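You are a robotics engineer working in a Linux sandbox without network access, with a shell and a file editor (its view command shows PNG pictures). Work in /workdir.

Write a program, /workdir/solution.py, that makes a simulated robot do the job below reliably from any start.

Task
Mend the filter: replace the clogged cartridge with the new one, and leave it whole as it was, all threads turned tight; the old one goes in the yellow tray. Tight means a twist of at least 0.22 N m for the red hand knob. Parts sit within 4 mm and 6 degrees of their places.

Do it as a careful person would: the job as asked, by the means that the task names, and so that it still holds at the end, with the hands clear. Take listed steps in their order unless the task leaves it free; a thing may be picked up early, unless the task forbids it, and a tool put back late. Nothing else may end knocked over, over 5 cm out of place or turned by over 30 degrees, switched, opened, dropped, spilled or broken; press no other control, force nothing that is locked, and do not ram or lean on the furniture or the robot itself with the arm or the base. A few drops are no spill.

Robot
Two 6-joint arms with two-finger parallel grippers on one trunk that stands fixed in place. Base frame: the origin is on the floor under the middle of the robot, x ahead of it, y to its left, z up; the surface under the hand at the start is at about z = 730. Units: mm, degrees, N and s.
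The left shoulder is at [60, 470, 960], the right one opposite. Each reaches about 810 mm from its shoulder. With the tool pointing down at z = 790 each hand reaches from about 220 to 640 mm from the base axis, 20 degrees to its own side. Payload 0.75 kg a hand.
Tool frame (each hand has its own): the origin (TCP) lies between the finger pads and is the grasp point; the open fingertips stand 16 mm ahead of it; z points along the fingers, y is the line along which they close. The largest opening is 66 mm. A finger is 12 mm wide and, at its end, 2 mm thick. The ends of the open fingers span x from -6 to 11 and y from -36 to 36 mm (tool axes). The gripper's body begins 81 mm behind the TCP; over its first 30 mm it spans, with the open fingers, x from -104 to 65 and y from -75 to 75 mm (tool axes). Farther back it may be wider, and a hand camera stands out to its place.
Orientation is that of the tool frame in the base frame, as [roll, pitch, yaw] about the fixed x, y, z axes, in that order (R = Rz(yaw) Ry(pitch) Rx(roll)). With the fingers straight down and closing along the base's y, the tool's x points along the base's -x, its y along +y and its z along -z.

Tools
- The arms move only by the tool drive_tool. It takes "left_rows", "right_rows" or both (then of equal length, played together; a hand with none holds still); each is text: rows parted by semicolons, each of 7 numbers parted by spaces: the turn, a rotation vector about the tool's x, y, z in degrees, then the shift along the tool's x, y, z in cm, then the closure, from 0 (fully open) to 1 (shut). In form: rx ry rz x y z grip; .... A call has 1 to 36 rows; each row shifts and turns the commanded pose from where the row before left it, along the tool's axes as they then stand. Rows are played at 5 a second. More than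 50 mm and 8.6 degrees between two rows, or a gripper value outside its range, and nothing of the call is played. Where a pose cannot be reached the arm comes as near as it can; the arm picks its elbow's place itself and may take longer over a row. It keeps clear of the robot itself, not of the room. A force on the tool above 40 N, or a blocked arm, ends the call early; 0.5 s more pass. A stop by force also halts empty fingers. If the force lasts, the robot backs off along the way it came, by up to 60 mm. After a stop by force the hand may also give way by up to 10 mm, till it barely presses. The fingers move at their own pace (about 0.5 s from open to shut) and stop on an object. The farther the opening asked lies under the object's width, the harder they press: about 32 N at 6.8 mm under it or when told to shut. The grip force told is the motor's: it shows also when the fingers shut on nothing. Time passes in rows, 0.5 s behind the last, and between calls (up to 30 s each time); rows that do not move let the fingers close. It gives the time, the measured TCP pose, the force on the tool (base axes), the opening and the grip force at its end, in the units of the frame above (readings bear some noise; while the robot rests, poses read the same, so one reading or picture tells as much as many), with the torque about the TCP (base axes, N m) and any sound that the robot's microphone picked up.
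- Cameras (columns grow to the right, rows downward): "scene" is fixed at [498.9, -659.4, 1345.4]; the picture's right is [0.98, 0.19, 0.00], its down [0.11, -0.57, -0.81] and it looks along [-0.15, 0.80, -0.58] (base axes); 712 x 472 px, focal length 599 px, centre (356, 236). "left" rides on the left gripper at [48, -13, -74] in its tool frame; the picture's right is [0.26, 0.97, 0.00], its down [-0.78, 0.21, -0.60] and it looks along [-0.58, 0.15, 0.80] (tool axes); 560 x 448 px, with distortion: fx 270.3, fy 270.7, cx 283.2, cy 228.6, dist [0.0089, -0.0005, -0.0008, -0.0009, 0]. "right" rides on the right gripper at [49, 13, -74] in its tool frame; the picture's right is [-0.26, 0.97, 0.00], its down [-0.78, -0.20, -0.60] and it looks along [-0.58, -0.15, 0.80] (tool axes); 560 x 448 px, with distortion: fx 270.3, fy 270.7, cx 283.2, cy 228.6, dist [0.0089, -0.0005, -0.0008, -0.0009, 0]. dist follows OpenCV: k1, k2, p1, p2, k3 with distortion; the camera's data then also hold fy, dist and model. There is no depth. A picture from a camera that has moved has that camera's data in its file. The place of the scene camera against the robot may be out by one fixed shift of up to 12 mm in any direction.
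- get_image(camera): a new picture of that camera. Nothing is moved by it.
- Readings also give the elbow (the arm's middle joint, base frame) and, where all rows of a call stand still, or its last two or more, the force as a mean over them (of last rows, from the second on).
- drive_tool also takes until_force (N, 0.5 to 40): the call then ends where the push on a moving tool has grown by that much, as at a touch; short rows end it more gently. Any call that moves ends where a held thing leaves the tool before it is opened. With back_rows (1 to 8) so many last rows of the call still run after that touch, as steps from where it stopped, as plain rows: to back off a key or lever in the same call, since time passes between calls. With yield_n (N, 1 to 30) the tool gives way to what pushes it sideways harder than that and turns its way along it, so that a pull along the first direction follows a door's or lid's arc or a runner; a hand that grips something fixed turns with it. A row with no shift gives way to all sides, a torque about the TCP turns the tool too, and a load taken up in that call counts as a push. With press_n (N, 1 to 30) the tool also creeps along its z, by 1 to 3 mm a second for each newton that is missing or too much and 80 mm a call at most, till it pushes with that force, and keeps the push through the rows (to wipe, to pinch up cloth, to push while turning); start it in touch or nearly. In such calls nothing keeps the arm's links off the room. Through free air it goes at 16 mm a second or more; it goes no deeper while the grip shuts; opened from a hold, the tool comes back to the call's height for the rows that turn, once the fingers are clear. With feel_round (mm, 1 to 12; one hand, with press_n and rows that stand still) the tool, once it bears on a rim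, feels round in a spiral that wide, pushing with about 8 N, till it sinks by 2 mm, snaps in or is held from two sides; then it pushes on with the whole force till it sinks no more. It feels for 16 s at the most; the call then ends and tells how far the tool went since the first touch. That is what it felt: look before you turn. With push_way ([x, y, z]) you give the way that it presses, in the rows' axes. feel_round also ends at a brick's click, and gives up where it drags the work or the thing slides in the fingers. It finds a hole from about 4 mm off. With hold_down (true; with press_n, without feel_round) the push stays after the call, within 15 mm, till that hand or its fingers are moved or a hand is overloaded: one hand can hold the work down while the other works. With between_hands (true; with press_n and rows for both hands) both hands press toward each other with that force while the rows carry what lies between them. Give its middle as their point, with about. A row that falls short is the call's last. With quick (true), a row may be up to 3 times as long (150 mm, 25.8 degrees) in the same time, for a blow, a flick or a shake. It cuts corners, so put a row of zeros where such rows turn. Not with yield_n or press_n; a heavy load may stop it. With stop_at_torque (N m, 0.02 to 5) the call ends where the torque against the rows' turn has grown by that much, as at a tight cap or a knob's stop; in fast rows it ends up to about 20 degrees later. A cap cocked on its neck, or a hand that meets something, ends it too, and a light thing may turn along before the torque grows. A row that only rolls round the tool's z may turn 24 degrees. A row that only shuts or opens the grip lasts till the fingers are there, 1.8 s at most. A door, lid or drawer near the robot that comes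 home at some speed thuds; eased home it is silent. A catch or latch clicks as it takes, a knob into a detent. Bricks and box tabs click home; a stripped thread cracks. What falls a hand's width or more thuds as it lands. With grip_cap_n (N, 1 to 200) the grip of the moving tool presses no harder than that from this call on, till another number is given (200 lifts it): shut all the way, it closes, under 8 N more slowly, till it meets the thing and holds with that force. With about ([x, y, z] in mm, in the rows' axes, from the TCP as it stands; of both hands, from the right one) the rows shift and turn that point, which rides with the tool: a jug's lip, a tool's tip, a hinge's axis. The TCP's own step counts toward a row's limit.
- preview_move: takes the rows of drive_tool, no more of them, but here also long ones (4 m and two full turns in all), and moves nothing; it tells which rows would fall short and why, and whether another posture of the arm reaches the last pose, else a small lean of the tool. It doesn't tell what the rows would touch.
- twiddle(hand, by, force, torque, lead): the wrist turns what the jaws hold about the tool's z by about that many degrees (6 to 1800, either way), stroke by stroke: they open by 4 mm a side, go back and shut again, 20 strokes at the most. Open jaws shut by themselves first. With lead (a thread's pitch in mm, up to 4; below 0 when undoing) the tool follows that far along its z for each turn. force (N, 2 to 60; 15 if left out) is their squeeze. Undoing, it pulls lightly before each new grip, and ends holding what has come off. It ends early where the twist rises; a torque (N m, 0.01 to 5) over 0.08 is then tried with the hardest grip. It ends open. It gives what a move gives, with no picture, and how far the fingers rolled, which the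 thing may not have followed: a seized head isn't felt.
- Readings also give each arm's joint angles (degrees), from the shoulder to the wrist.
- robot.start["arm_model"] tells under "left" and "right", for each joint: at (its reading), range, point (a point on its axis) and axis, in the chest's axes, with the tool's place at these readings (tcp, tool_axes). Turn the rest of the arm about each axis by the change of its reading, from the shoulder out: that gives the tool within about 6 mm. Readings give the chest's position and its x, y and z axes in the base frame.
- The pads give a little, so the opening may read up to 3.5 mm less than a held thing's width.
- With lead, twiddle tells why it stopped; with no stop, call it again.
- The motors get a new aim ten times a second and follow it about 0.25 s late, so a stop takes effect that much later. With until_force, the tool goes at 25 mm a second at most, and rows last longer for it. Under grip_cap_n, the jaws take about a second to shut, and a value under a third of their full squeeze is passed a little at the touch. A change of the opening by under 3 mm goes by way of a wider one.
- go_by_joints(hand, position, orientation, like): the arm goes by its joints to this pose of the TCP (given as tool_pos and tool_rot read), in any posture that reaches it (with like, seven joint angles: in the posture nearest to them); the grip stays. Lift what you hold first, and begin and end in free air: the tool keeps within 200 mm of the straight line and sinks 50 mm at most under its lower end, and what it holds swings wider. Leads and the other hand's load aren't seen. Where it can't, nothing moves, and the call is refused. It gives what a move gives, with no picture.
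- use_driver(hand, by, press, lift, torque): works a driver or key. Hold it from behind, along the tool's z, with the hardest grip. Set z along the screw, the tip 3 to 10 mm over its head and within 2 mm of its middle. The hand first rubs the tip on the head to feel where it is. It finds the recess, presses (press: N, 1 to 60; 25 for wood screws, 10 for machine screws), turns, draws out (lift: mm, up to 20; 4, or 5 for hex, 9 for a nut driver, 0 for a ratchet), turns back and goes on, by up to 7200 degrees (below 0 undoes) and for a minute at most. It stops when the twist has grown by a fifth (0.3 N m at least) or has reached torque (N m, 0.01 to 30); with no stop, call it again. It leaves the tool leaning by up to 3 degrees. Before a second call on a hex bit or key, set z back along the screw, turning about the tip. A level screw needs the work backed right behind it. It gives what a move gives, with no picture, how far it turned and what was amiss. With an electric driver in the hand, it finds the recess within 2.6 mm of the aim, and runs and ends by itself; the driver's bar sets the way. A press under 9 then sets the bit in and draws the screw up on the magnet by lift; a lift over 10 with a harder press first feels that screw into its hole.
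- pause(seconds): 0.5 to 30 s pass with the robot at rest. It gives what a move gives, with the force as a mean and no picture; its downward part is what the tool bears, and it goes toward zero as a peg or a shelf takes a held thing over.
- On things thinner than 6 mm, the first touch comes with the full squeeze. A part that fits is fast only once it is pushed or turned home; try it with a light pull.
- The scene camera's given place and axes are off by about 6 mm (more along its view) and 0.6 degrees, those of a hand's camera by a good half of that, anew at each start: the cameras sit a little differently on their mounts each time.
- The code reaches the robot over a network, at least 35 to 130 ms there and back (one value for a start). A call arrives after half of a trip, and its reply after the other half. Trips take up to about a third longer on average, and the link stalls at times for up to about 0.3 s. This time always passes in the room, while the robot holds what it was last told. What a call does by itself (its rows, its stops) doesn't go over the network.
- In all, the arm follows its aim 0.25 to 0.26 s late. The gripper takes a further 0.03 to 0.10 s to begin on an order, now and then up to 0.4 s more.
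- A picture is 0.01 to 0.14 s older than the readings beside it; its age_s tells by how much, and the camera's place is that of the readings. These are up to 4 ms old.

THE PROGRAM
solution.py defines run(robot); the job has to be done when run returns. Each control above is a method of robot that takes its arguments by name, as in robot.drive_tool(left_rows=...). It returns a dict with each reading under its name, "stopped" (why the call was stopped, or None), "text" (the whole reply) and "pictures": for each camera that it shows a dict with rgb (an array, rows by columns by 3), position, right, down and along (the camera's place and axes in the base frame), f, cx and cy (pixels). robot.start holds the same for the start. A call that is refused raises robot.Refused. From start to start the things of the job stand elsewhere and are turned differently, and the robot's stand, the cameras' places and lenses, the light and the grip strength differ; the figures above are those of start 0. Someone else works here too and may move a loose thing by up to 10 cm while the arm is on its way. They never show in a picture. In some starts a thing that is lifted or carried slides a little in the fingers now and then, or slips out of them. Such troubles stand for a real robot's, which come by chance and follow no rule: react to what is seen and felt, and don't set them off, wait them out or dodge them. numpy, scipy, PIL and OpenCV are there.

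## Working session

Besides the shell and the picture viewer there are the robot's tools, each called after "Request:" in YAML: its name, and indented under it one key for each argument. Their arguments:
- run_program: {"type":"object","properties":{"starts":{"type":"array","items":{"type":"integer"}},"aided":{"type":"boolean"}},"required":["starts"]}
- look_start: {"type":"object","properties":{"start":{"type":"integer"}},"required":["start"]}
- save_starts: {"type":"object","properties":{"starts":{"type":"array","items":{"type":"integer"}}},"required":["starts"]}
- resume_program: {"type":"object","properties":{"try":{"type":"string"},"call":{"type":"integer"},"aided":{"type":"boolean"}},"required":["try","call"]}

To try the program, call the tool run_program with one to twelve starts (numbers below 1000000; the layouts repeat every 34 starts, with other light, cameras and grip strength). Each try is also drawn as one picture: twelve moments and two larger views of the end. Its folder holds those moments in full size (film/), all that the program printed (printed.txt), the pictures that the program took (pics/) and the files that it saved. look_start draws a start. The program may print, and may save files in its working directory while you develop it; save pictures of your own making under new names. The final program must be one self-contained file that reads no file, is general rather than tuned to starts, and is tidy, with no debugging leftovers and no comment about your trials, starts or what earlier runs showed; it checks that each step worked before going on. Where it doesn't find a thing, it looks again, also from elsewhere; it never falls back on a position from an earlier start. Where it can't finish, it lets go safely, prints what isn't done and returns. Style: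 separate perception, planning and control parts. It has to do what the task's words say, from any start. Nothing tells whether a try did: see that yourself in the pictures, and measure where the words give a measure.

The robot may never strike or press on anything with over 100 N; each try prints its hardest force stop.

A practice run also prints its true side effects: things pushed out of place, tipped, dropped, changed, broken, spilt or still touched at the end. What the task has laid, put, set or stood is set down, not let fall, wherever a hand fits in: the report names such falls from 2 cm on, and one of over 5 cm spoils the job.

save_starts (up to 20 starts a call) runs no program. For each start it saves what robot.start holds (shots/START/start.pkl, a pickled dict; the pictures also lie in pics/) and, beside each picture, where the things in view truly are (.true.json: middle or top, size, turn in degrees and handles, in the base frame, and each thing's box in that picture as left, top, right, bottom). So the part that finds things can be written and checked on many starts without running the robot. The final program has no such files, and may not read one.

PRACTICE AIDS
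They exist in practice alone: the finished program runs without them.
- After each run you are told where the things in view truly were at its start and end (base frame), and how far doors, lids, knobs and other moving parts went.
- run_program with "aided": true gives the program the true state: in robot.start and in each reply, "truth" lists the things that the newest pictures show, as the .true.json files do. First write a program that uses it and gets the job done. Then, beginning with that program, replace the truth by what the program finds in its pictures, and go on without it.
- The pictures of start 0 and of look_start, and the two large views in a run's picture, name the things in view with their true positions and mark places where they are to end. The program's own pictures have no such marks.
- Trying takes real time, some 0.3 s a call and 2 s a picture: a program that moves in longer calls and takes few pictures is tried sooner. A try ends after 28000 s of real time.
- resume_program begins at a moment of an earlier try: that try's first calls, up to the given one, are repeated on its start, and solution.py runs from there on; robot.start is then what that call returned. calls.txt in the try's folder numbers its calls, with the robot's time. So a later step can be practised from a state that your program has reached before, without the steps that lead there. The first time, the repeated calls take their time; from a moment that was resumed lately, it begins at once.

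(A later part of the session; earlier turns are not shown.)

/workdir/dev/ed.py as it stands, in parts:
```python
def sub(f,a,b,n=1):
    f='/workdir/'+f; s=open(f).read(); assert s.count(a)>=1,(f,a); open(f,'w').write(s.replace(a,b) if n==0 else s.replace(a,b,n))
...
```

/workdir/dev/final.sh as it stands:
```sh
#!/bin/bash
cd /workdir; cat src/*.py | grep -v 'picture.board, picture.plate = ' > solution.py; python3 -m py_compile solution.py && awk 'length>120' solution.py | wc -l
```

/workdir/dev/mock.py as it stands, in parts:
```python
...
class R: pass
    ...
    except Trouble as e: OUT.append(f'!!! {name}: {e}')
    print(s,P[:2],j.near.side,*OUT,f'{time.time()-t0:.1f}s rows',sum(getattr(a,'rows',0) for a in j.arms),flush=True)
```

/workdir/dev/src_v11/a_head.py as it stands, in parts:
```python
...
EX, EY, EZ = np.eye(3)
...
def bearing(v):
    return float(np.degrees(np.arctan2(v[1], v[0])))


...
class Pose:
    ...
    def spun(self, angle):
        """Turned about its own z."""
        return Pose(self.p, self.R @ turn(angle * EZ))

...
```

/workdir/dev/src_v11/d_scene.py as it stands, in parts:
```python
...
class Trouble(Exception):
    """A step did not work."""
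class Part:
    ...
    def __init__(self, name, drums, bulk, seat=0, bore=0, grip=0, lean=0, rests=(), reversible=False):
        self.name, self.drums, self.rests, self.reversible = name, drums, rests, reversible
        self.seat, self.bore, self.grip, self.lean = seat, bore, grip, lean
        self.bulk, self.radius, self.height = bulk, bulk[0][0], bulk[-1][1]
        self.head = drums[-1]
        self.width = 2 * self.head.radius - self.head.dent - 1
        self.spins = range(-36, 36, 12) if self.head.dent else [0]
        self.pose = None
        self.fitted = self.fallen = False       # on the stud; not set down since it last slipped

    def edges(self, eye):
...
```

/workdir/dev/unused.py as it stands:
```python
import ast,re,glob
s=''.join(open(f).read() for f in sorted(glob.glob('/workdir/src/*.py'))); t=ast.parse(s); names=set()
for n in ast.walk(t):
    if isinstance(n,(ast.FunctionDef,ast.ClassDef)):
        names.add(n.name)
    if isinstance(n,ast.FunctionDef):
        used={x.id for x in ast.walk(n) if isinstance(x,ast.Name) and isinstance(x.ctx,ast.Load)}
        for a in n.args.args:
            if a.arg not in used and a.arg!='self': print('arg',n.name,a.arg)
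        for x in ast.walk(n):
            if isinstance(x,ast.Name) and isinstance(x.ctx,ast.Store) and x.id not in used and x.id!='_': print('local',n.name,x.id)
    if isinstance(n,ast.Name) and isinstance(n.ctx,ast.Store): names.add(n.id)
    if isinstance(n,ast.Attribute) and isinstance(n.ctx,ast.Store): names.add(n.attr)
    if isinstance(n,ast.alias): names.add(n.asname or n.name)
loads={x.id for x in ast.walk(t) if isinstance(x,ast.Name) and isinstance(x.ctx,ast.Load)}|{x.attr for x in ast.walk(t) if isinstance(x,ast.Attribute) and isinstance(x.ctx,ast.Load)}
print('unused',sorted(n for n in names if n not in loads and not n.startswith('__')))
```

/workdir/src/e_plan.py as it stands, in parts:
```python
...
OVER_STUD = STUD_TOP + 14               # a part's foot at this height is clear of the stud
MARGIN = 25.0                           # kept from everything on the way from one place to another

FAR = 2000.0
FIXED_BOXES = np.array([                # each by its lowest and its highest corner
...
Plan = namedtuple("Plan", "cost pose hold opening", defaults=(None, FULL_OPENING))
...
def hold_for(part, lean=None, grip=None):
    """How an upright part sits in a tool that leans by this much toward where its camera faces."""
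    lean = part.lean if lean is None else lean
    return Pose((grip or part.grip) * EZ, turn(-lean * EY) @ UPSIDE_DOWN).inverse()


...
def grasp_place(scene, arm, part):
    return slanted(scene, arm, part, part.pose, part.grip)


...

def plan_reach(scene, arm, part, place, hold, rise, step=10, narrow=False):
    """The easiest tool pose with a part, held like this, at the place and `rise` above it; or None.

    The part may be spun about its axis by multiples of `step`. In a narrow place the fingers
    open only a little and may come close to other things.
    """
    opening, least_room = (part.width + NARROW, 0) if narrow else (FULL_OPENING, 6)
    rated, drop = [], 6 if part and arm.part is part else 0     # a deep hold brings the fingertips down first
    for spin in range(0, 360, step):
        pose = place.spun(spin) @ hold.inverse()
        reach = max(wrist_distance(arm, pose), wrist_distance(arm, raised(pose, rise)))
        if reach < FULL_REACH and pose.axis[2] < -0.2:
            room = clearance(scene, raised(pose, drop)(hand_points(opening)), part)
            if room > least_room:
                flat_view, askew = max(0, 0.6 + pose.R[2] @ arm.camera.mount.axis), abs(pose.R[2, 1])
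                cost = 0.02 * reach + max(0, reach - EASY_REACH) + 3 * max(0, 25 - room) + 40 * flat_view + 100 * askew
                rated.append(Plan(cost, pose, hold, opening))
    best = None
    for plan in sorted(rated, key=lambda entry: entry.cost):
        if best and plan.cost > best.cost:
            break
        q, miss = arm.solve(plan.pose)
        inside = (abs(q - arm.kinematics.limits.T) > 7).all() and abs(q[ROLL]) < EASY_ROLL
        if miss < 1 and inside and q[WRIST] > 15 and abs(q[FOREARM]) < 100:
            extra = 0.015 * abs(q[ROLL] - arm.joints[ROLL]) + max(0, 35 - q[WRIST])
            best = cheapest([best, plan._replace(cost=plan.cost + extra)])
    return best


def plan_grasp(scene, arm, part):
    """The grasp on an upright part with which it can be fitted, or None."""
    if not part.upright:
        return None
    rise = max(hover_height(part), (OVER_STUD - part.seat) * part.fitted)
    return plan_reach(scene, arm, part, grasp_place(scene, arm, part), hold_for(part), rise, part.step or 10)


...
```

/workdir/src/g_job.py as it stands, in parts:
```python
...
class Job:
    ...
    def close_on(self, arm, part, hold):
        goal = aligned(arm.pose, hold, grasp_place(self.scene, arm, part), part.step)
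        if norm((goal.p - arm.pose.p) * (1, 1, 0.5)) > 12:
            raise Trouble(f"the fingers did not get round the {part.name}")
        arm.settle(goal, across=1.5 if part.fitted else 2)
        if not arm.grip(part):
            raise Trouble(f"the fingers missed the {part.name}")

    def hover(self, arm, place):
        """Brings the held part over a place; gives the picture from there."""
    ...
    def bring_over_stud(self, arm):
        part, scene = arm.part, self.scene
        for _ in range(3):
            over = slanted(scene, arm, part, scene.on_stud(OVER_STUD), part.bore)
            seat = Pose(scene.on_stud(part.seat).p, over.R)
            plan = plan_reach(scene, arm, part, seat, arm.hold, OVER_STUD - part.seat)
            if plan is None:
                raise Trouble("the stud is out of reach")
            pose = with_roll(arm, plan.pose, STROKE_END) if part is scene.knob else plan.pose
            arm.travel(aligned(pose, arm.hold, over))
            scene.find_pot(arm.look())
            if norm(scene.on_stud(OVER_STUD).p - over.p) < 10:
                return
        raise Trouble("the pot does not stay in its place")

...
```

```bash
cd /workdir && cp -r src dev/src_v12 && cat dev/ed.py && python3 - <<'E'
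import sys; sys.path.insert(0,'dev')
from ed import sub
sub('src/d_scene.py','''        self.pose = None
        self.fitted =''','''        self.pose = None
        self.spin = 0.0                         # about its axis, in the fingers that held it last
        self.fitted =''')
sub('src/e_plan.py','''MARGIN = 25.0                           # kept from everything on the way from one place to another
''','''MARGIN = 25.0                           # kept from everything on the way from one place to another
SPIN_COST = 25.0                        # of a grasp or a reach that leaves the hood facing another way than it did
''')
sub('src/e_plan.py','''def plan_reach(scene, arm, part, place, hold, rise, step=10, narrow=False):
    """The easiest tool pose with a part, held like this, at the place and `rise` above it; or None.

    The part may be spun about its axis by multiples of `step`. In a narrow place the fingers
    open only a little and may come close to other things.
''','''def plan_reach(scene, arm, part, place, hold, rise, step=10, narrow=False, spin_cost=0):
    """The easiest tool pose with a part, held like this, at the place and `rise` above it; or None.

    The part may be spun about its axis by multiples of `step`, at `spin_cost`. In a narrow place
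    the fingers open only a little and may come close to other things.
''')
sub('src/e_plan.py','''                rated.append(Plan(cost, pose, hold, opening))''','''                rated.append(Plan(cost + spin_cost * (spin > 0), pose, hold, opening))''')
sub('src/e_plan.py','''    return plan_reach(scene, arm, part, grasp_place(scene, arm, part), hold_for(part), rise, part.step or 10)
''','''    place, hold = grasp_place(scene, arm, part), hold_for(part)
    if part is scene.hood and not part.fitted:
        return plan_reach(scene, arm, part, place, hold.spun(part.spin), rise, spin_cost=SPIN_COST)
    return plan_reach(scene, arm, part, place, hold, rise, part.step or 10)
''')
sub('src/g_job.py','''            raise Trouble(f"the fingers missed the {part.name}")
''','''            raise Trouble(f"the fingers missed the {part.name}")
        part.spin = bearing(hold_for(part).R.T @ arm.hold.R @ EX)
''')
sub('src/g_job.py','''        part, scene = arm.part, self.scene
        for _ in range(3):
            over =''','''        part, scene = arm.part, self.scene
        spin_cost = SPIN_COST if part is scene.hood else 0
        for _ in range(3):
            over =''')
sub('src/g_job.py','''arm.hold, OVER_STUD - part.seat)
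''','''arm.hold, OVER_STUD - part.seat, spin_cost=spin_cost)
''')
E
sed -i "s|    print(s,P\[:2\],j.near.side,\*OUT,|    print(s,P[:2],j.near.side,*OUT,f'hoodyaw{bearing(j.scene.hood.pose.R[:,0]):.0f}',|" dev/mock.py
cat dev/lib.py; nproc; (for g in "0 1 2 3 4 5 6 7 8" "9 10 11 12 13 14 15 16 17" "18 19 20 21 22 23 24 25" "26 27 28 29 30 31 32 33"; do OMP_NUM_THREADS=1 python3 dev/mock.py $g & done; wait) | sort -n
```

```text
def sub(f,a,b,n=1):
    f='/workdir/'+f; s=open(f).read(); assert s.count(a)>=1,(f,a); open(f,'w').write(s.replace(a,b) if n==0 else s.replace(a,b,n))
def cut(f,a,b,new):
    f='/workdir/'+f; s=open(f).read(); i=s.index(a); j=s.index(b,i) if b else len(s); open(f,'w').write(s[:i]+new+s[j:])
import glob,pickle,sys
for _f in sorted(glob.glob('/workdir/src/*.py')): exec(open(_f).read())
np.set_printoptions(precision=2, suppress=True, linewidth=220)
def loadlog(run): return pickle.load(open(sorted(glob.glob(f'/workdir/runs/{run}*/log.pkl'),key=len)[0],'rb'))
def rpose(o,h): return Pose(o[h+'_tool_pos'],Rotation.from_euler('xyz',o[h+'_tool_rot'],degrees=True).as_matrix())
def show(ims,cols=2,out='/tmp/m.png'):
    h=max(i.shape[0] for i in ims); w=max(i.shape[1] for i in ims)
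    W=np.zeros((h*((len(ims)+cols-1)//cols),w*cols,3),np.uint8)
    for k,i in enumerate(ims): W[(k//cols)*h:(k//cols)*h+i.shape[0],(k%cols)*w:(k%cols)*w+i.shape[1]]=i
    cv2.imwrite(out,W[...,::-1])
def draw(pic,pix=(),S=2,box=None,text='',cols=((255,0,255),(0,255,255),(255,255,0),(0,255,0))):
    x0,y0,x1,y1=box or (0,0,*pic.size.astype(int))
    im=cv2.resize(np.clip(pic.rgb,0,255).astype(np.uint8)[y0:y1,x0:x1],None,fx=S,fy=S,interpolation=cv2.INTER_CUBIC)
    for u,col in zip(pix,cols):
        for p in np.reshape(u,(-1,2))-[x0,y0]:
            if abs(p).max()<3000: cv2.circle(im,(int((p[0]+.5)*S*16-8),int((p[1]+.5)*S*16-8)),12,col,-1,cv2.LINE_AA,4)
    cv2.putText(im,text,(3,12),0,.45,(255,0,255))
    return im
def joints_trace(log,h,lo=0,hi=999):
    st=log[0][2]; K=Kinematics(st,h); c=rpose(st,h); qp=K.rest; up=K.rest; out=[]
    for i,(n,k,o) in enumerate(log):
        if n!='drive_tool' or h+'_rows' not in k: continue
        for r in k[h+'_rows'].split(';'):
            r=np.array(r.split(),float); c=c@Pose(r[3:6]*10,turn(r[:3]))
        q,_=K.inverse(rpose(o,h),np.array(o[h+'_joint angles'])[K.joints]); u,_=K.inverse(c,q)
        pose,ax,pt=K._chain(q); tau=np.cross(ax,pose.p-pt)@np.array(o[h+'_force'])/1000+ax@np.array(o[h+'_torque'])
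        if lo<=i<=hi: out.append((i,u-up,q-qp,u-q,tau,q))
        qp,up=q,u
    return out
2
0 [ 470. -100.] right r^kno0 c70 r:kno->(-70,-260)c40 r^hoo12 c58 r:hoo->(-50,-150)c8 r^old12 c46 r:old->(-90,110)c11 l^old12 c12 l:old->(0,245)c10 r^new12 c10 r^hoo12 c8 r^kno0 c58 hoodyaw0 10.9s rows 873
1 [ 470. -100.] right r^new-110 c246 lean-110 yz0.00 q[-13.  51. -39.] r:new->(37,-181)t90c33 r^new-50 c45 lean-50 yz0.00 q[-63.  45.  53.] r:new->(-90,-120)c28q[ 94.  42. 144.] r^kno0 c70 r:kno->(-70,-210)c40 r^hoo12 c56 r:hoo->(30,-150)c9 r^old12 c46 r:old->(-90,110)c11 l^old12 c12 l:old->(0,245)c10 r^new12 c8 r^hoo12 c9 r^kno0 c59 hoodyaw0 42.3s rows 1085
2 [420.  50.] left l^kno0 c71 l:kno->(30,130)c43 l^hoo12 c57 l:hoo->(-80,120)c8 l^old12 c46 l:old->(0,245)c8 r^new12 c10 r:new->(-90,-50)c11 l^new12 c14 l^hoo12 c12 l^kno0 c62 hoodyaw0 2.9s rows 940
3 [420.  50.] left l^kno0 c71 l:kno->(30,130)c43 l^hoo12 c57 l:hoo->(-80,120)c8 l^old12 c46 l:old->(0,245)c8 r^new12 c11 r:new->(-90,-50)c11 l^new12 c14 l^hoo12 c12 l^kno0 c62 hoodyaw0 2.9s rows 941
4 [420. -50.] right r^new100 c218 lean100 yz0.00 q[ -6.  54. 146.] r:new->(42,-160)t90c23 r^new-50 c40 lean-50 yz0.00 q[-93.  31.  42.] r:new->(-40,-130)c28q[ 98.  39. 142.] r^kno0 c71 r:kno->(-60,-220)c40 r^hoo12 c57 r:hoo->(60,-190)c9 r^old12 c46 r:old->(-90,50)c11 l^old12 c13 l:old->(0,245)c9 r^new12 c8 r^hoo12 c9 r^kno0 c59 hoodyaw0 20.8s rows 1148
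5 [420.  50.] left l^kno0 c71 l:kno->(30,130)c43 l^hoo12 c57 l:hoo->(-80,120)c8 l^old12 c47 l:old->(0,245)c8 r^new12 c12 r:new->(-90,-50)c11 l^new12 c14 l^hoo12 c12 l^kno0 c62 hoodyaw0 2.8s rows 945
6 [420. -50.] right r^kno0 c71 r:kno->(-90,-220)c41 r^hoo12 c57 r:hoo->(0,-150)c8 r^old12 c46 r:old->(-90,110)c22 l^old12 c10 l:old->(0,245)c9 r^new12 c8 r^hoo12 c9 r^kno0 c60 hoodyaw-0 3.0s rows 886
7 [420.  50.] left r^new120 c316 lean120 yz-0.17 q[-21.  41. 121.] r:new->(17,-181)t90c11q[ 27.  78. -53.] r^new-50 c39 lean-50 yz0.00 q[-46.  62.  57.] r:new->(-90,-110)c29q[ 84.  41. 128.] l^kno0 c71 l:kno->(30,130)c43 l^hoo12 c57 l:hoo->(-80,120)c8 l^old12 c46 l:old->(0,245)c8 l^new12 c22 l^hoo12 c8 l^kno0 c62 hoodyaw0 5.5s rows 1004
8 [470.  50.] left r^new110 c229 lean110 yz0.00 q[-13.  48. 145.] r:new->(-3,-181)t90c23 r^new-50 c39 lean-50 yz0.00 q[-47.  62.  61.] r:new->(-90,-50)c31q[ -80.   35. -113.] l^kno0 c96 l:kno->(30,130)c46 l^hoo12 c91 l:hoo->(-80,120)c8 l^old12 c79 l:old->(0,245)c8 l^new12 c12 l^hoo12 c8 l^kno0 c63 hoodyaw-0 5.5s rows 1042
9 [420.   0.] right r^kno0 c98 r:kno->(-20,-250)c47 r^hoo12 c96 r:hoo->(30,-150)c10 r^old12 c83 r:old->(-90,0)c11 l^old12 c13 l:old->(0,245)c8 r^new12 c8 r^hoo12 c9 r^kno0 c59 hoodyaw0 9.5s rows 882
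10 [420. 100.] left r^new110 c227 lean110 yz0.00 q[-14.  45. 143.] r:new->(17,-181)t90c27 r^new-50 c40 lean-50 yz0.00 q[-43.  69.  62.] r:new->(-90,-120)c30q[ 82.  39. 122.] l^kno0 c47 l:kno->(30,130)c42 l^hoo12 c55 l:hoo->(-80,120)c7 l^old12 c46 l:old->(0,245)c7 l^new12 c11 l^hoo12 c8 l^kno0 c60 hoodyaw-0 10.2s rows 995
11 [420. -50.] right r^kno0 c71 r:kno->(-90,-220)c42 r^hoo12 c58 r:hoo->(0,-150)c8 r^old12 c46 r:old->(-90,110)c22 l^old12 c10 l:old->(0,245)c9 r^new12 c7 r^hoo12 c9 r^kno0 c60 hoodyaw-0 7.6s rows 899
12 [420.   0.] right r^kno0 c97 r:kno->(-90,-110)c48 r^hoo12 c96 r:hoo->(60,-150)c10 r^old12 c83 r:old->(-90,0)c11 l^old12 c13 l:old->(0,245)c8 r^new12 c8 r^hoo12 c10 r^kno0 c60 hoodyaw0 7.7s rows 863
13 [420. 100.] left l^kno0 c47 l:kno->(30,130)c42 l^hoo12 c55 l:hoo->(-80,120)c7 l^old12 c46 l:old->(0,245)c7 r^new20 c20 r:new->(-90,-120)c9 l^new12 c11 l^hoo12 c8 l^kno0 c60 hoodyaw-0 4.0s rows 834
14 [420.  50.] left l^kno0 c71 l:kno->(30,130)c43 l^hoo12 c57 l:hoo->(-80,120)c8 l^old12 c46 l:old->(0,245)c8 r^new12 c10 r:new->(-90,-50)c11 l^new12 c14 l^hoo12 c12 l^kno0 c62 hoodyaw0 4.5s rows 941
15 [420. -50.] right r^kno0 c71 r:kno->(-40,-260)c40 r^hoo12 c58 r:hoo->(-60,-150)c8 r^old12 c47 r:old->(-90,110)c22 l^old12 c10 l:old->(0,245)c9 r^new12 c9 r^hoo12 c8 r^kno0 c58 hoodyaw-0 7.5s rows 885
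16 [470.  50.] left l^kno0 c96 l:kno->(30,130)c46 l^hoo12 c91 l:hoo->(-80,120)c8 l^old12 c79 l:old->(0,245)c8 r^new12 c12 r:new->(-90,-50)c11 l^new12 c12 l^hoo12 c8 l^kno0 c63 hoodyaw-0 2.5s rows 916
17 [420.   0.] right r^kno0 c97 r:kno->(-90,-220)c46 r^hoo12 c95 r:hoo->(0,-150)c9 r^old12 c84 r:old->(-90,0)c11 l^old12 c13 l:old->(0,245)c8 r^new12 c8 r^hoo12 c14 r^kno0 c59 hoodyaw-0 4.3s rows 975
18 [420. -50.] right r^kno0 c71 r:kno->(60,-120)c43 r^hoo12 c57 r:hoo->(60,-230)c9 r^old12 c47 r:old->(-90,110)c22 l^old12 c10 l:old->(0,245)c9 r^new12 c8 r^hoo12 c9 r^kno0 c62 hoodyaw-0 7.7s rows 882
19 [420.  50.] left l^kno0 c71 l:kno->(60,120)c43 l^hoo12 c58 l:hoo->(-80,120)c8 l^old12 c46 l:old->(0,245)c8 r^new12 c9 r:new->(-90,-50)c11 l^new12 c14 l^hoo12 c12 l^kno0 c62 hoodyaw0 6.4s rows 927
20 [420. -50.] right r^kno0 c71 r:kno->(60,-120)c43 r^hoo12 c57 r:hoo->(60,-230)c9 r^old12 c47 r:old->(-90,110)c22 l^old12 c10 l:old->(0,245)c9 r^new12 c8 r^hoo12 c9 r^kno0 c62 hoodyaw-0 7.2s rows 883
21 [470. 100.] left l^kno0 c70 l:kno->(30,130)c43 l^hoo12 c58 l:hoo->(-80,120)c8 l^old12 c46 l:old->(0,245)c8 r^new20 c20 r:new->(-90,-120)c10 l^new12 c11 l^hoo12 c8 l^kno0 c62 hoodyaw-0 4.6s rows 835
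22 [420. -50.] right r^kno0 c70 r:kno->(-40,-260)c40 r^hoo12 c57 r:hoo->(-60,-150)c8 r^old12 c47 r:old->(-90,110)c22 l^old12 c10 l:old->(0,245)c9 r^new12 c9 r^hoo12 c8 r^kno0 c58 hoodyaw-0 8.1s rows 881
23 [470.  50.] left l^kno0 c96 l:kno->(30,130)c46 l^hoo12 c91 l:hoo->(-80,120)c8 l^old12 c79 l:old->(0,245)c8 r^new12 c11 r:new->(-90,-50)c11 l^new12 c12 l^hoo12 c8 l^kno0 c63 hoodyaw-0 4.8s rows 912
24 [420.  50.] left l^kno0 c71 l:kno->(30,130)c43 l^hoo12 c57 l:hoo->(-80,120)c8 l^old12 c47 l:old->(0,245)c8 r^new12 c9 r:new->(-90,-50)c11 l^new12 c14 l^hoo12 c12 l^kno0 c62 hoodyaw0 6.1s rows 927
25 [420. -50.] right r^kno0 c71 r:kno->(-10,-250)c41 r^hoo12 c58 r:hoo->(40,-150)c9 r^old12 c47 r:old->(-90,110)c22 l^old12 c10 l:old->(0,245)c9 r^new12 c8 r^hoo12 c9 r^kno0 c59 hoodyaw-0 6.5s rows 888
26 [420.   0.] right r^kno0 c97 r:kno->(-90,-110)c48 r^hoo12 c96 r:hoo->(60,-150)c10 r^old12 c82 r:old->(-90,0)c11 l^old12 c13 l:old->(0,245)c8 r^new12 c8 r^hoo12 c10 r^kno0 c60 hoodyaw0 8.0s rows 862
27 [420.  50.] left r^new-50 c38 lean-50 yz0.00 q[ 52.  55. -50.] r:new->(-90,-120)c29q[ 98.  35. 134.] l^kno0 c71 l:kno->(30,130)c43 l^hoo12 c57 l:hoo->(-80,120)c8 l^old12 c46 l:old->(0,245)c8 l^new12 c31 l^hoo12 c8 l^kno0 c62 hoodyaw0 7.6s rows 846
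28 [420. 100.] left l^kno0 c47 l:kno->(30,130)c42 l^hoo12 c55 l:hoo->(-80,120)c7 l^old12 c46 l:old->(0,245)c7 r^new20 c26 r:new->(-90,-120)c9 l^new12 c11 l^hoo12 c8 l^kno0 c60 hoodyaw-0 3.8s rows 864
29 [420.  50.] left l^kno0 c71 l:kno->(30,130)c43 l^hoo12 c57 l:hoo->(-80,120)c8 l^old12 c46 l:old->(0,245)c8 r^new12 c11 r:new->(-90,-50)c11 l^new12 c14 l^hoo12 c12 l^kno0 c62 hoodyaw0 6.4s rows 944
30 [470.  50.] left l^kno0 c96 l:kno->(30,130)c46 l^hoo12 c91 l:hoo->(-80,120)c8 l^old12 c78 l:old->(0,245)c8 r^new12 c13 r:new->(-90,-50)c11 l^new12 c12 l^hoo12 c8 l^kno0 c63 hoodyaw-0 4.7s rows 921
31 [420.  50.] left l^kno0 c71 l:kno->(30,130)c43 l^hoo12 c57 l:hoo->(-80,120)c8 l^old12 c46 l:old->(0,245)c8 r^new20 c20 r:new->(-90,-110)c9 l^new12 c22 l^hoo12 c8 l^kno0 c62 hoodyaw0 5.9s rows 842
32 [420. 150.] left l^kno0 c47 l:kno->(30,130)c42 l^hoo12 c55 l:hoo->(-80,120)c7 l^old12 c46 l:old->(0,245)c7 r^new12 c11 r:new->(-90,-150)c11 l^new12 c11 l^hoo12 c7 l^kno0 c60 hoodyaw-0 5.3s rows 818
33 [420. 150.] left l^kno0 c47 l:kno->(30,130)c42 l^hoo12 c55 l:hoo->(-80,120)c7 l^old12 c46 l:old->(0,245)c7 r^new12 c12 r:new->(-90,-150)c10 l^new12 c11 l^hoo12 c7 l^kno0 c60 hoodyaw-0 4.0s rows 819
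```

```bash
cd /workdir && dev/final.sh && python3 dev/unused.py; cp solution.py dev/final_043.py
```

```text
0
arg finger_edges eye
unused ['ELBOW', 'SWIVEL', '_', 'force', 'run']
```

Request:
run_program:
  starts: [481,484,486,488,489,491,492,494,499,504,508,509]

```text
start 481: the program ran to its end; ended at 402 s after 215 calls; force stops 0; side effects: none; picture: runs/043_start481/film.png
truly, at the start (base frame, mm): new cartridge middle [489.0, -115.0, 784.0], turned -35.0 degrees; filter hood middle [420.0, 50.0, 834.0], turned -90.0 degrees; red hand knob middle [420.0, 50.0, 885.0], turned -90.0 degrees; clogged cartridge middle [420.0, 50.0, 804.0], turned -90.0 degrees; yellow tray top [420.0, 295.0, 746.0], turned -90.0 degrees; dust filter pot middle [420.0, 50.0, 813.0], turned -90.0 degrees; yellow tray middle [420.0, 295.0, 757.0], turned -90.0 degrees; filter kit board middle [410.0, 50.0, 736.0], turned -90.0 degrees
truly, at the end (base frame, mm): new cartridge middle [421.0, 49.0, 804.0], turned 10.0 degrees; filter hood middle [421.0, 49.0, 834.0], turned -88.0 degrees; red hand knob middle [420.0, 50.0, 885.0], turned 79.0 degrees; clogged cartridge middle [422.0, 292.0, 788.0], turned -70.0 degrees; yellow tray top [420.0, 295.0, 746.0], turned -90.0 degrees; dust filter pot middle [420.0, 50.0, 813.0], turned -90.0 degrees; yellow tray middle [420.0, 295.0, 757.0], turned -90.0 degrees; filter kit board middle [410.0, 50.0, 736.0], turned -90.0 degrees
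truly, parts that move: blue mailer left inner wall turns from 90 (shut) to 0 (open) degrees: 0 at the start, 0 to 0 on the way, 0 at the end
The filter is mended and the old cartridge is in the tray.

start 484: the program ran to its end; ended at 522 s after 260 calls; force stops 0; side effects: none; picture: runs/043_start484/film.png
truly, at the start (base frame, mm): new cartridge middle [647.0, -208.0, 756.0], turned 90.0 degrees; filter hood middle [470.0, 50.0, 834.0], turned -90.0 degrees; red hand knob middle [470.0, 50.0, 885.0], turned -90.0 degrees; clogged cartridge middle [470.0, 50.0, 804.0], turned -90.0 degrees; yellow tray top [470.0, 295.0, 746.0], turned -90.0 degrees; dust filter pot middle [470.0, 50.0, 813.0], turned -90.0 degrees; filter kit board middle [460.0, 50.0, 736.0], turned -90.0 degrees; yellow tray middle [470.0, 295.0, 757.0], turned -90.0 degrees
truly, at the end (base frame, mm): new cartridge middle [471.0, 48.0, 804.0], turned 34.0 degrees; filter hood middle [469.0, 49.0, 834.0], turned -87.0 degrees; red hand knob middle [470.0, 49.0, 885.0], turned 35.0 degrees; clogged cartridge middle [471.0, 292.0, 788.0], turned -69.0 degrees; yellow tray top [470.0, 295.0, 746.0], turned -90.0 degrees; dust filter pot middle [470.0, 49.0, 813.0], turned -91.0 degrees; yellow tray middle [470.0, 295.0, 757.0], turned -90.0 degrees; filter kit board middle [460.0, 50.0, 736.0], turned -90.0 degrees; pad carton middle [165.0, -580.0, 738.0], turned -86.0 degrees; blue mailer left inner wall middle [165.0, -686.0, 731.0], turned to 0.0 degrees (shut 90.0, open 0.0); blue mailer left wall top middle [165.0, -720.0, 731.0], turned to 0.0 degrees (shut 90.0, open 0.0)
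truly, parts that move: blue mailer left inner wall turns from 90 (shut) to 0 (open) degrees: 0 at the start, 0 to 0 on the way, 0 at the end; blue mailer left wall top turns from 90 (shut) to 0 (open) degrees: 0 at the start, 0 to 0 on the way, 0 at the end
The filter is mended and the old cartridge is in the tray.

start 486: the program ran to its end; ended at 446 s after 225 calls; force stops 0; side effects: none; picture: runs/043_start486/film.png
truly, at the start (base frame, mm): new cartridge middle [602.0, -150.0, 756.0], turned 96.0 degrees; filter hood middle [420.0, 100.0, 834.0], turned -90.0 degrees; red hand knob middle [420.0, 100.0, 885.0], turned -90.0 degrees; clogged cartridge middle [420.0, 100.0, 804.0], turned -90.0 degrees; yellow tray top [420.0, 345.0, 746.0], turned -90.0 degrees; dust filter pot middle [420.0, 100.0, 813.0], turned -90.0 degrees; yellow tray middle [420.0, 345.0, 757.0], turned -90.0 degrees; filter kit board middle [410.0, 100.0, 736.0], turned -90.0 degrees
truly, at the end (base frame, mm): new cartridge middle [420.0, 98.0, 804.0], turned 134.0 degrees; filter hood middle [421.0, 99.0, 834.0], turned -89.0 degrees; red hand knob middle [420.0, 99.0, 885.0], turned 38.0 degrees; clogged cartridge middle [420.0, 343.0, 788.0], turned -59.0 degrees; yellow tray top [420.0, 345.0, 746.0], turned -90.0 degrees; dust filter pot middle [420.0, 99.0, 813.0], turned -91.0 degrees; yellow tray middle [420.0, 345.0, 757.0], turned -90.0 degrees; filter kit board middle [410.0, 100.0, 736.0], turned -90.0 degrees
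truly, parts that move: blue mailer left inner wall turns from 90 (shut) to 0 (open) degrees: 0 at the start, 0 to 0 on the way, 0 at the end; blue mailer left lid wing turns from 90 (shut) to 0 (open) degrees: 0 at the start, 0 to 0 on the way, 0 at the end; blue mailer left back ear turns from 90 (shut) to 0 (open) degrees: 0 at the start, 0 to 0 on the way, 0 at the end
The filter is mended and the old cartridge is in the tray.

start 488: the program ran to its end; ended at 404 s after 230 calls; force stops 0; side effects: none; picture: runs/043_start488/film.png
truly, at the start (base frame, mm): new cartridge middle [386.0, -215.0, 784.0], turned 148.0 degrees; filter hood middle [420.0, 0.0, 834.0], turned -90.0 degrees; red hand knob middle [420.0, 0.0, 885.0], turned -90.0 degrees; clogged cartridge middle [420.0, 0.0, 804.0], turned -90.0 degrees; yellow tray top [420.0, 245.0, 746.0], turned -90.0 degrees; dust filter pot middle [420.0, 0.0, 813.0], turned -90.0 degrees; yellow tray middle [420.0, 245.0, 757.0], turned -90.0 degrees; filter kit board middle [410.0, 0.0, 736.0], turned -90.0 degrees
truly, at the end (base frame, mm): new cartridge middle [423.0, -6.0, 804.0], turned 168.0 degrees; filter hood middle [423.0, -6.0, 834.0], turned -100.0 degrees; red hand knob middle [423.0, -5.0, 887.0], turned 13.0 degrees; clogged cartridge middle [420.0, 244.0, 788.0], turned -68.0 degrees; yellow tray top [420.0, 245.0, 746.0], turned -90.0 degrees; dust filter pot middle [423.0, -5.0, 813.0], turned -99.0 degrees; yellow tray middle [420.0, 245.0, 757.0], turned -90.0 degrees; filter kit board middle [410.0, 0.0, 736.0], turned -90.0 degrees; gold trimming burr middle [335.0, 740.0, 773.0], turned -90.0 degrees; spindle leaflet middle [523.0, 730.0,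 863.0], turned -90.0 degrees
The filter is mended and the old cartridge is in the tray.

start 489: the program ran to its end; ended at 424 s after 223 calls; force stops 0; side effects: none; picture: runs/043_start489/film.png
truly, at the start (base frame, mm): new cartridge middle [508.0, -60.0, 784.0], turned -156.0 degrees; filter hood middle [420.0, 100.0, 834.0], turned -90.0 degrees; red hand knob middle [420.0, 100.0, 885.0], turned -90.0 degrees; clogged cartridge middle [420.0, 100.0, 804.0], turned -90.0 degrees; yellow tray top [420.0, 345.0, 746.0], turned -90.0 degrees; yellow tray middle [420.0, 345.0, 757.0], turned -90.0 degrees; dust filter pot middle [420.0, 100.0, 813.0], turned -90.0 degrees; filter kit board middle [410.0, 100.0, 736.0], turned -90.0 degrees
truly, at the end (base frame, mm): new cartridge middle [421.0, 98.0, 804.0], turned -110.0 degrees; filter hood middle [421.0, 98.0, 834.0], turned -88.0 degrees; red hand knob middle [421.0, 99.0, 885.0], turned -164.0 degrees; clogged cartridge middle [423.0, 340.0, 788.0], turned -60.0 degrees; yellow tray top [420.0, 345.0, 746.0], turned -90.0 degrees; dust filter pot middle [421.0, 99.0, 813.0], turned -90.0 degrees; yellow tray middle [420.0, 345.0, 757.0], turned -90.0 degrees; filter kit board middle [410.0, 100.0, 736.0], turned -90.0 degrees; blue mailer left inner wall middle [115.0, -636.0, 731.0], turned to 0.0 degrees (shut 90.0, open 0.0); blue mailer left back ear middle [202.0, -715.0, 731.0], turned to 0.0 degrees (shut 90.0, open 0.0); blue mailer left wall top middle [115.0, -670.0, 731.0], turned to 0.0 degrees (shut 90.0, open 0.0)
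truly, parts that move: blue mailer left inner wall turns from 90 (shut) to 0 (open) degrees: 0 at the start, 0 to 0 on the way, 0 at the end; blue mailer left lid wing turns from 90 (shut) to 0 (open) degrees: 0 at the start, 0 to 0 on the way, 0 at the end; blue mailer left back ear turns from 90 (shut) to 0 (open) degrees: 0 at the start, 0 to 0 on the way, 0 at the end; blue mailer left wall top turns from 90 (shut) to 0 (open) degrees: 0 at the start, 0 to 0 on the way, 0 at the end
The filter is mended and the old cartridge is in the tray.

start 491: the program ran to its end; ended at 410 s after 209 calls; force stops 0; side effects: none; picture: runs/043_start491/film.png
truly, at the start (base frame, mm): new cartridge middle [477.0, -215.0, 784.0], turned -3.0 degrees; filter hood middle [420.0, -50.0, 834.0], turned -90.0 degrees; red hand knob middle [420.0, -50.0, 885.0], turned -90.0 degrees; clogged cartridge middle [420.0, -50.0, 804.0], turned -90.0 degrees; yellow tray top [420.0, 195.0, 746.0], turned -90.0 degrees; dust filter pot middle [420.0, -50.0, 813.0], turned -90.0 degrees; filter kit board middle [410.0, -50.0, 736.0], turned -90.0 degrees; yellow tray middle [420.0, 195.0, 757.0], turned -90.0 degrees
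truly, at the end (base frame, mm): new cartridge middle [421.0, -49.0, 804.0], turned 42.0 degrees; filter hood middle [421.0, -50.0, 834.0], turned -93.0 degrees; red hand knob middle [420.0, -50.0, 885.0], turned -3.0 degrees; clogged cartridge middle [420.0, 194.0, 788.0], turned -109.0 degrees; yellow tray top [420.0, 195.0, 746.0], turned -90.0 degrees; dust filter pot middle [420.0, -50.0, 813.0], turned -90.0 degrees; filter kit board middle [410.0, -50.0, 736.0], turned -90.0 degrees; yellow tray middle [420.0, 195.0, 757.0], turned -90.0 degrees; spindle leaflet middle [524.0, 680.0, 863.0], turned -90.0 degrees
The filter is mended and the old cartridge is in the tray.

start 492: the program ran to its end; ended at 584 s after 316 calls; force stops 0; side effects: none; picture: runs/043_start492/film.png
truly, at the start (base frame, mm): new cartridge middle [519.0, -154.0, 784.0], turned 152.0 degrees; filter hood middle [470.0, 50.0, 834.0], turned -90.0 degrees; red hand knob middle [470.0, 50.0, 885.0], turned -90.0 degrees; clogged cartridge middle [470.0, 50.0, 804.0], turned -90.0 degrees; yellow tray top [470.0, 295.0, 746.0], turned -90.0 degrees; dust filter pot middle [470.0, 50.0, 813.0], turned -90.0 degrees; filter kit board middle [460.0, 50.0, 736.0], turned -90.0 degrees; yellow tray middle [470.0, 295.0, 757.0], turned -90.0 degrees
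truly, at the end (base frame, mm): new cartridge middle [462.0, 44.0, 804.0], turned 148.0 degrees; filter hood middle [463.0, 43.0, 834.0], turned -86.0 degrees; red hand knob middle [463.0, 44.0, 885.0], turned 162.0 degrees; clogged cartridge middle [472.0, 290.0, 788.0], turned -56.0 degrees; yellow tray top [470.0, 295.0, 746.0], turned -90.0 degrees; dust filter pot middle [463.0, 44.0, 813.0], turned -97.0 degrees; yellow tray middle [470.0, 295.0, 757.0], turned -90.0 degrees; filter kit board middle [460.0, 50.0, 736.0], turned -90.0 degrees; pad carton middle [165.0, -580.0, 738.0], turned -86.0 degrees; blue mailer left inner wall middle [165.0, -686.0, 731.0], turned to 0.0 degrees (shut 90.0, open 0.0)
truly, parts that move: blue mailer left inner wall turns from 90 (shut) to 0 (open) degrees: 0 at the start, 0 to 0 on the way, 0 at the end
put the old cartridge in the tray: the old cartridge slipped out of the fingers
fit the hood: the hood slipped out of the fingers
The filter is mended and the old cartridge is in the tray.

start 494: the program ran to its end; ended at 433 s after 228 calls; force stops 0; side effects: none; picture: runs/043_start494/film.png
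truly, at the start (base frame, mm): new cartridge middle [384.0, -209.0, 784.0], turned -82.0 degrees; filter hood middle [420.0, -50.0, 834.0], turned -90.0 degrees; red hand knob middle [420.0, -50.0, 885.0], turned -90.0 degrees; clogged cartridge middle [420.0, -50.0, 804.0], turned -90.0 degrees; yellow tray top [420.0, 195.0, 746.0], turned -90.0 degrees; dust filter pot middle [420.0, -50.0, 813.0], turned -90.0 degrees; filter kit board middle [410.0, -50.0, 736.0], turned -90.0 degrees; yellow tray middle [420.0, 195.0, 757.0], turned -90.0 degrees
truly, at the end (base frame, mm): new cartridge middle [421.0, -50.0, 804.0], turned -78.0 degrees; filter hood middle [421.0, -50.0, 834.0], turned -91.0 degrees; red hand knob middle [421.0, -50.0, 885.0], turned 176.0 degrees; clogged cartridge middle [420.0, 192.0, 788.0], turned -22.0 degrees; yellow tray top [420.0, 195.0, 746.0], turned -90.0 degrees; dust filter pot middle [421.0, -50.0, 813.0], turned -91.0 degrees; filter kit board middle [410.0, -50.0, 736.0], turned -90.0 degrees; yellow tray middle [420.0, 195.0, 757.0], turned -90.0 degrees; spindle leaflet middle [523.0, 680.0, 863.0], turned -90.0 degrees
The filter is mended and the old cartridge is in the tray.

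start 499: the program ran to its end; ended at 421 s after 215 calls; force stops 0; side effects: none; picture: runs/043_start499/film.png
truly, at the start (base frame, mm): new cartridge middle [534.0, -232.0, 784.0], turned 77.0 degrees; filter hood middle [470.0, 50.0, 834.0], turned -90.0 degrees; red hand knob middle [470.0, 50.0, 885.0], turned -90.0 degrees; clogged cartridge middle [470.0, 50.0, 804.0], turned -90.0 degrees; yellow tray top [470.0, 295.0, 746.0], turned -90.0 degrees; dust filter pot middle [470.0, 50.0, 813.0], turned -90.0 degrees; filter kit board middle [460.0, 50.0, 736.0], turned -90.0 degrees; yellow tray middle [470.0, 295.0, 757.0], turned -90.0 degrees
truly, at the end (base frame, mm): new cartridge middle [479.0, 53.0, 804.0], turned 48.0 degrees; filter hood middle [479.0, 54.0, 834.0], turned -95.0 degrees; red hand knob middle [478.0, 54.0, 885.0], turned 42.0 degrees; clogged cartridge middle [472.0, 292.0, 788.0], turned -60.0 degrees; yellow tray top [470.0, 295.0, 746.0], turned -90.0 degrees; dust filter pot middle [478.0, 54.0, 813.0], turned -97.0 degrees; yellow tray middle [470.0, 295.0, 757.0], turned -90.0 degrees; pad carton middle [165.0, -580.0, 738.0], turned -86.0 degrees; filter kit board middle [460.0, 50.0, 736.0], turned -90.0 degrees; blue mailer left inner wall middle [165.0, -686.0, 731.0], turned to 0.0 degrees (shut 90.0, open 0.0)
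truly, parts that move: blue mailer left inner wall turns from 90 (shut) to 0 (open) degrees: 0 at the start, 0 to 0 on the way, 0 at the end; blue mailer left wall top turns from 90 (shut) to 0 (open) degrees: 0 at the start, 0 to 0 on the way, 0 at the end
The filter is mended and the old cartridge is in the tray.

start 504: the program ran to its end; ended at 421 s after 223 calls; force stops 0; side effects: none; picture: runs/043_start504/film.png
truly, at the start (base frame, mm): new cartridge middle [498.0, -35.0, 784.0], turned 178.0 degrees; filter hood middle [420.0, 100.0, 834.0], turned -90.0 degrees; red hand knob middle [420.0, 100.0, 885.0], turned -90.0 degrees; clogged cartridge middle [420.0, 100.0, 804.0], turned -90.0 degrees; yellow tray top [420.0, 345.0, 746.0], turned -90.0 degrees; dust filter pot middle [420.0, 100.0, 813.0], turned -90.0 degrees; filter kit board middle [410.0, 100.0, 736.0], turned -90.0 degrees; yellow tray middle [420.0, 345.0, 757.0], turned -90.0 degrees
truly, at the end (base frame, mm): new cartridge middle [420.0, 99.0, 804.0], turned -83.0 degrees; filter hood middle [420.0, 98.0, 834.0], turned -86.0 degrees; red hand knob middle [420.0, 99.0, 885.0], turned 45.0 degrees; clogged cartridge middle [421.0, 343.0, 788.0], turned -69.0 degrees; yellow tray top [420.0, 345.0, 746.0], turned -90.0 degrees; dust filter pot middle [420.0, 99.0, 813.0], turned -91.0 degrees; yellow tray middle [420.0, 345.0, 757.0], turned -90.0 degrees; filter kit board middle [410.0, 100.0, 736.0], turned -90.0 degrees; blue mailer left inner wall middle [115.0, -636.0, 731.0], turned to 0.0 degrees (shut 90.0, open 0.0); blue mailer left lid wing middle [290.0, -725.0, 731.0], turned to 0.0 degrees (shut 90.0, open 0.0); blue mailer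 left back ear middle [202.0, -715.0, 731.0], turned to 0.0 degrees (shut 90.0, open 0.0); blue mailer left wall top middle [115.0, -670.0, 731.0], turned to 0.0 degrees (shut 90.0, open 0.0)
truly, parts that move: blue mailer left inner wall turns from 90 (shut) to 0 (open) degrees: 0 at the start, 0 to 0 on the way, 0 at the end; blue mailer left lid wing turns from 90 (shut) to 0 (open) degrees: 0 at the start, 0 to 0 on the way, 0 at the end; blue mailer left back ear turns from 90 (shut) to 0 (open) degrees: 0 at the start, 0 to 0 on the way, 0 at the end; blue mailer left wall top turns from 90 (shut) to 0 (open) degrees: 0 at the start, 0 to 0 on the way, 0 at the end
take off the hood: the hood slipped out of the fingers
The filter is mended and the old cartridge is in the tray.

start 508: the program ran to its end; ended at 401 s after 205 calls; force stops 0; side effects: none; picture: runs/043_start508/film.png
truly, at the start (base frame, mm): new cartridge middle [485.0, -122.0, 784.0], turned 149.0 degrees; filter hood middle [420.0, 150.0, 834.0], turned -90.0 degrees; red hand knob middle [420.0, 150.0, 885.0], turned -90.0 degrees; clogged cartridge middle [420.0, 150.0, 804.0], turned -90.0 degrees; yellow tray top [420.0, 395.0, 746.0], turned -90.0 degrees; yellow tray middle [420.0, 395.0, 757.0], turned -90.0 degrees; dust filter pot middle [420.0, 150.0, 813.0], turned -90.0 degrees; filter kit board middle [410.0, 150.0, 736.0], turned -90.0 degrees
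truly, at the end (base frame, mm): new cartridge middle [421.0, 149.0, 804.0], turned 178.0 degrees; filter hood middle [422.0, 149.0, 834.0], turned -88.0 degrees; red hand knob middle [421.0, 149.0, 885.0], turned 57.0 degrees; clogged cartridge middle [423.0, 393.0, 788.0], turned -50.0 degrees; dust filter pot middle [421.0, 149.0, 813.0], turned -90.0 degrees; yellow tray middle [421.0, 395.0, 757.0], turned -90.0 degrees; filter kit board middle [410.0, 150.0, 736.0], turned -90.0 degrees; blue mailer left inner wall middle [115.0, -586.0, 731.0], turned to 0.0 degrees (shut 90.0, open 0.0); blue mailer left lid wing middle [290.0, -675.0, 731.0], turned to 0.0 degrees (shut 90.0, open 0.0); blue mailer left back ear middle [202.0, -665.0, 731.0], turned to 0.0 degrees (shut 90.0, open 0.0); blue mailer left outer wall middle [115.0, -655.0, 731.0], turned to -0.0 degrees (shut 90.0, open 0.0)
truly, parts that move: blue mailer left inner wall turns from 90 (shut) to 0 (open) degrees: 0 at the start, 0 to 0 on the way, 0 at the end; blue mailer left lid wing turns from 90 (shut) to 0 (open) degrees: 0 at the start, 0 to 0 on the way, 0 at the end; blue mailer left back ear turns from 90 (shut) to 0 (open) degrees: 0 at the start, 0 to 0 on the way, 0 at the end; blue mailer left outer wall turns from 90 (shut) to 0 (open) degrees: -0 at the start, -0 to -0 on the way, -0 at the end
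The filter is mended and the old cartridge is in the tray.

start 509: the program ran to its end; ended at 395 s after 209 calls; force stops 0; side effects: none; picture: runs/043_start509/film.png
truly, at the start (base frame, mm): new cartridge middle [470.0, -54.0, 784.0], turned -153.0 degrees; filter hood middle [420.0, 150.0, 834.0], turned -90.0 degrees; red hand knob middle [420.0, 150.0, 885.0], turned -90.0 degrees; clogged cartridge middle [420.0, 150.0, 804.0], turned -90.0 degrees; yellow tray top [420.0, 395.0, 746.0], turned -90.0 degrees; yellow tray middle [420.0, 395.0, 757.0], turned -90.0 degrees; dust filter pot middle [420.0, 150.0, 813.0], turned -90.0 degrees; filter kit board middle [410.0, 150.0, 736.0], turned -90.0 degrees
truly, at the end (base frame, mm): new cartridge middle [421.0, 149.0, 804.0], turned -102.0 degrees; filter hood middle [421.0, 149.0, 834.0], turned -88.0 degrees; red hand knob middle [421.0, 150.0, 885.0], turned -18.0 degrees; clogged cartridge middle [423.0, 390.0, 788.0], turned -50.0 degrees; yellow tray top [420.0, 395.0, 746.0], turned -90.0 degrees; dust filter pot middle [421.0, 150.0, 813.0], turned -90.0 degrees; yellow tray middle [420.0, 395.0, 757.0], turned -90.0 degrees; filter kit board middle [410.0, 150.0, 736.0], turned -90.0 degrees; blue mailer left inner wall middle [115.0, -586.0, 731.0], turned to 0.0 degrees (shut 90.0, open 0.0); blue mailer left lid wing middle [290.0, -675.0, 731.0], turned to 0.0 degrees (shut 90.0, open 0.0); blue mailer left back ear middle [202.0, -665.0, 731.0], turned to 0.0 degrees (shut 90.0, open 0.0); blue mailer left wall top middle [115.0, -620.0, 731.0], turned to 0.0 degrees (shut 90.0, open 0.0); blue mailer left outer wall middle [115.0, -655.0, 731.0],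 turned to -0.0 degrees (shut 90.0, open 0.0)
truly, parts that move: blue mailer left inner wall turns from 90 (shut) to 0 (open) degrees: 0 at the start, 0 to 0 on the way, 0 at the end; blue mailer left lid wing turns from 90 (shut) to 0 (open) degrees: 0 at the start, 0 to 0 on the way, 0 at the end; blue mailer left back ear turns from 90 (shut) to 0 (open) degrees: 0 at the start, 0 to 0 on the way, 0 at the end; blue mailer left outer wall turns from 90 (shut) to 0 (open) degrees: -0 at the start, -0 to -0 on the way, -0 at the end; blue mailer left wall top turns from 90 (shut) to 0 (open) degrees: 0 at the start, 0 to 0 on the way, 0 at the end
The filter is mended and the old cartridge is in the tray.
```

```bash
cd /workdir && ls runs/043_start488 && ls runs/043_start488/pics | tail -8 && tail -70 runs/043_start488/calls.txt | cut -c1-260
```

```text
calls.txt
film
film.png
pics
printed.txt
solution.py
233_right.json
233_right.png
246_right.json
246_right.png
266_right.json
266_right.png
268_right.json
268_right.png
161 290.1 s drive_tool
162 291.8 s drive_tool
163 292.6 s drive_tool
164 293.7 s drive_tool
165 297.5 s drive_tool
166 297.5 s get_image
167 299.1 s drive_tool
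168 300.5 s drive_tool
169 301.8 s drive_tool
170 303.2 s drive_tool
171 304.6 s drive_tool
172 305.9 s drive_tool
173 307.3 s drive_tool
174 313.4 s drive_tool
175 314.2 s drive_tool
176 315.3 s drive_tool
177 319.1 s drive_tool
178 319.1 s get_image
179 320.5 s drive_tool
180 321.9 s drive_tool
181 323.2 s drive_tool
182 324.6 s drive_tool
183 326.0 s drive_tool
184 327.3 s drive_tool
185 328.7 s drive_tool
186 334.8 s drive_tool
187 336.1 s drive_tool
188 337.2 s drive_tool
189 341.0 s drive_tool
190 341.0 s get_image
191 342.6 s drive_tool
192 344.0 s drive_tool
193 349.7 s drive_tool
194 351.0 s drive_tool
195 352.1 s drive_tool
196 355.9 s drive_tool
197 355.9 s get_image
198 357.5 s drive_tool
199 358.9 s drive_tool
200 360.2 s drive_tool
201 361.6 s drive_tool
202 362.9 s drive_tool
203 364.3 s drive_tool
204 365.6 s drive_tool
205 371.0 s drive_tool
206 372.3 s drive_tool
207 373.4 s drive_tool
208 377.2 s drive_tool
209 377.2 s get_image
210 378.7 s drive_tool
211 380.1 s drive_tool
212 381.4 s drive_tool
213 382.8 s drive_tool
214 384.2 s drive_tool
215 385.6 s drive_tool
216 386.9 s drive_tool
217 387.8 s drive_tool
218 388.8 s drive_tool
219 389.7 s drive_tool
220 390.7 s drive_tool
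221 391.6 s drive_tool
222 392.6 s drive_tool
223 393.5 s drive_tool
224 394.5 s drive_tool
225 395.2 s drive_tool
226 396.4 s drive_tool
227 398.3 s drive_tool
228 398.4 s get_image
229 404.2 s drive_tool
230 404.2 s get_image
```

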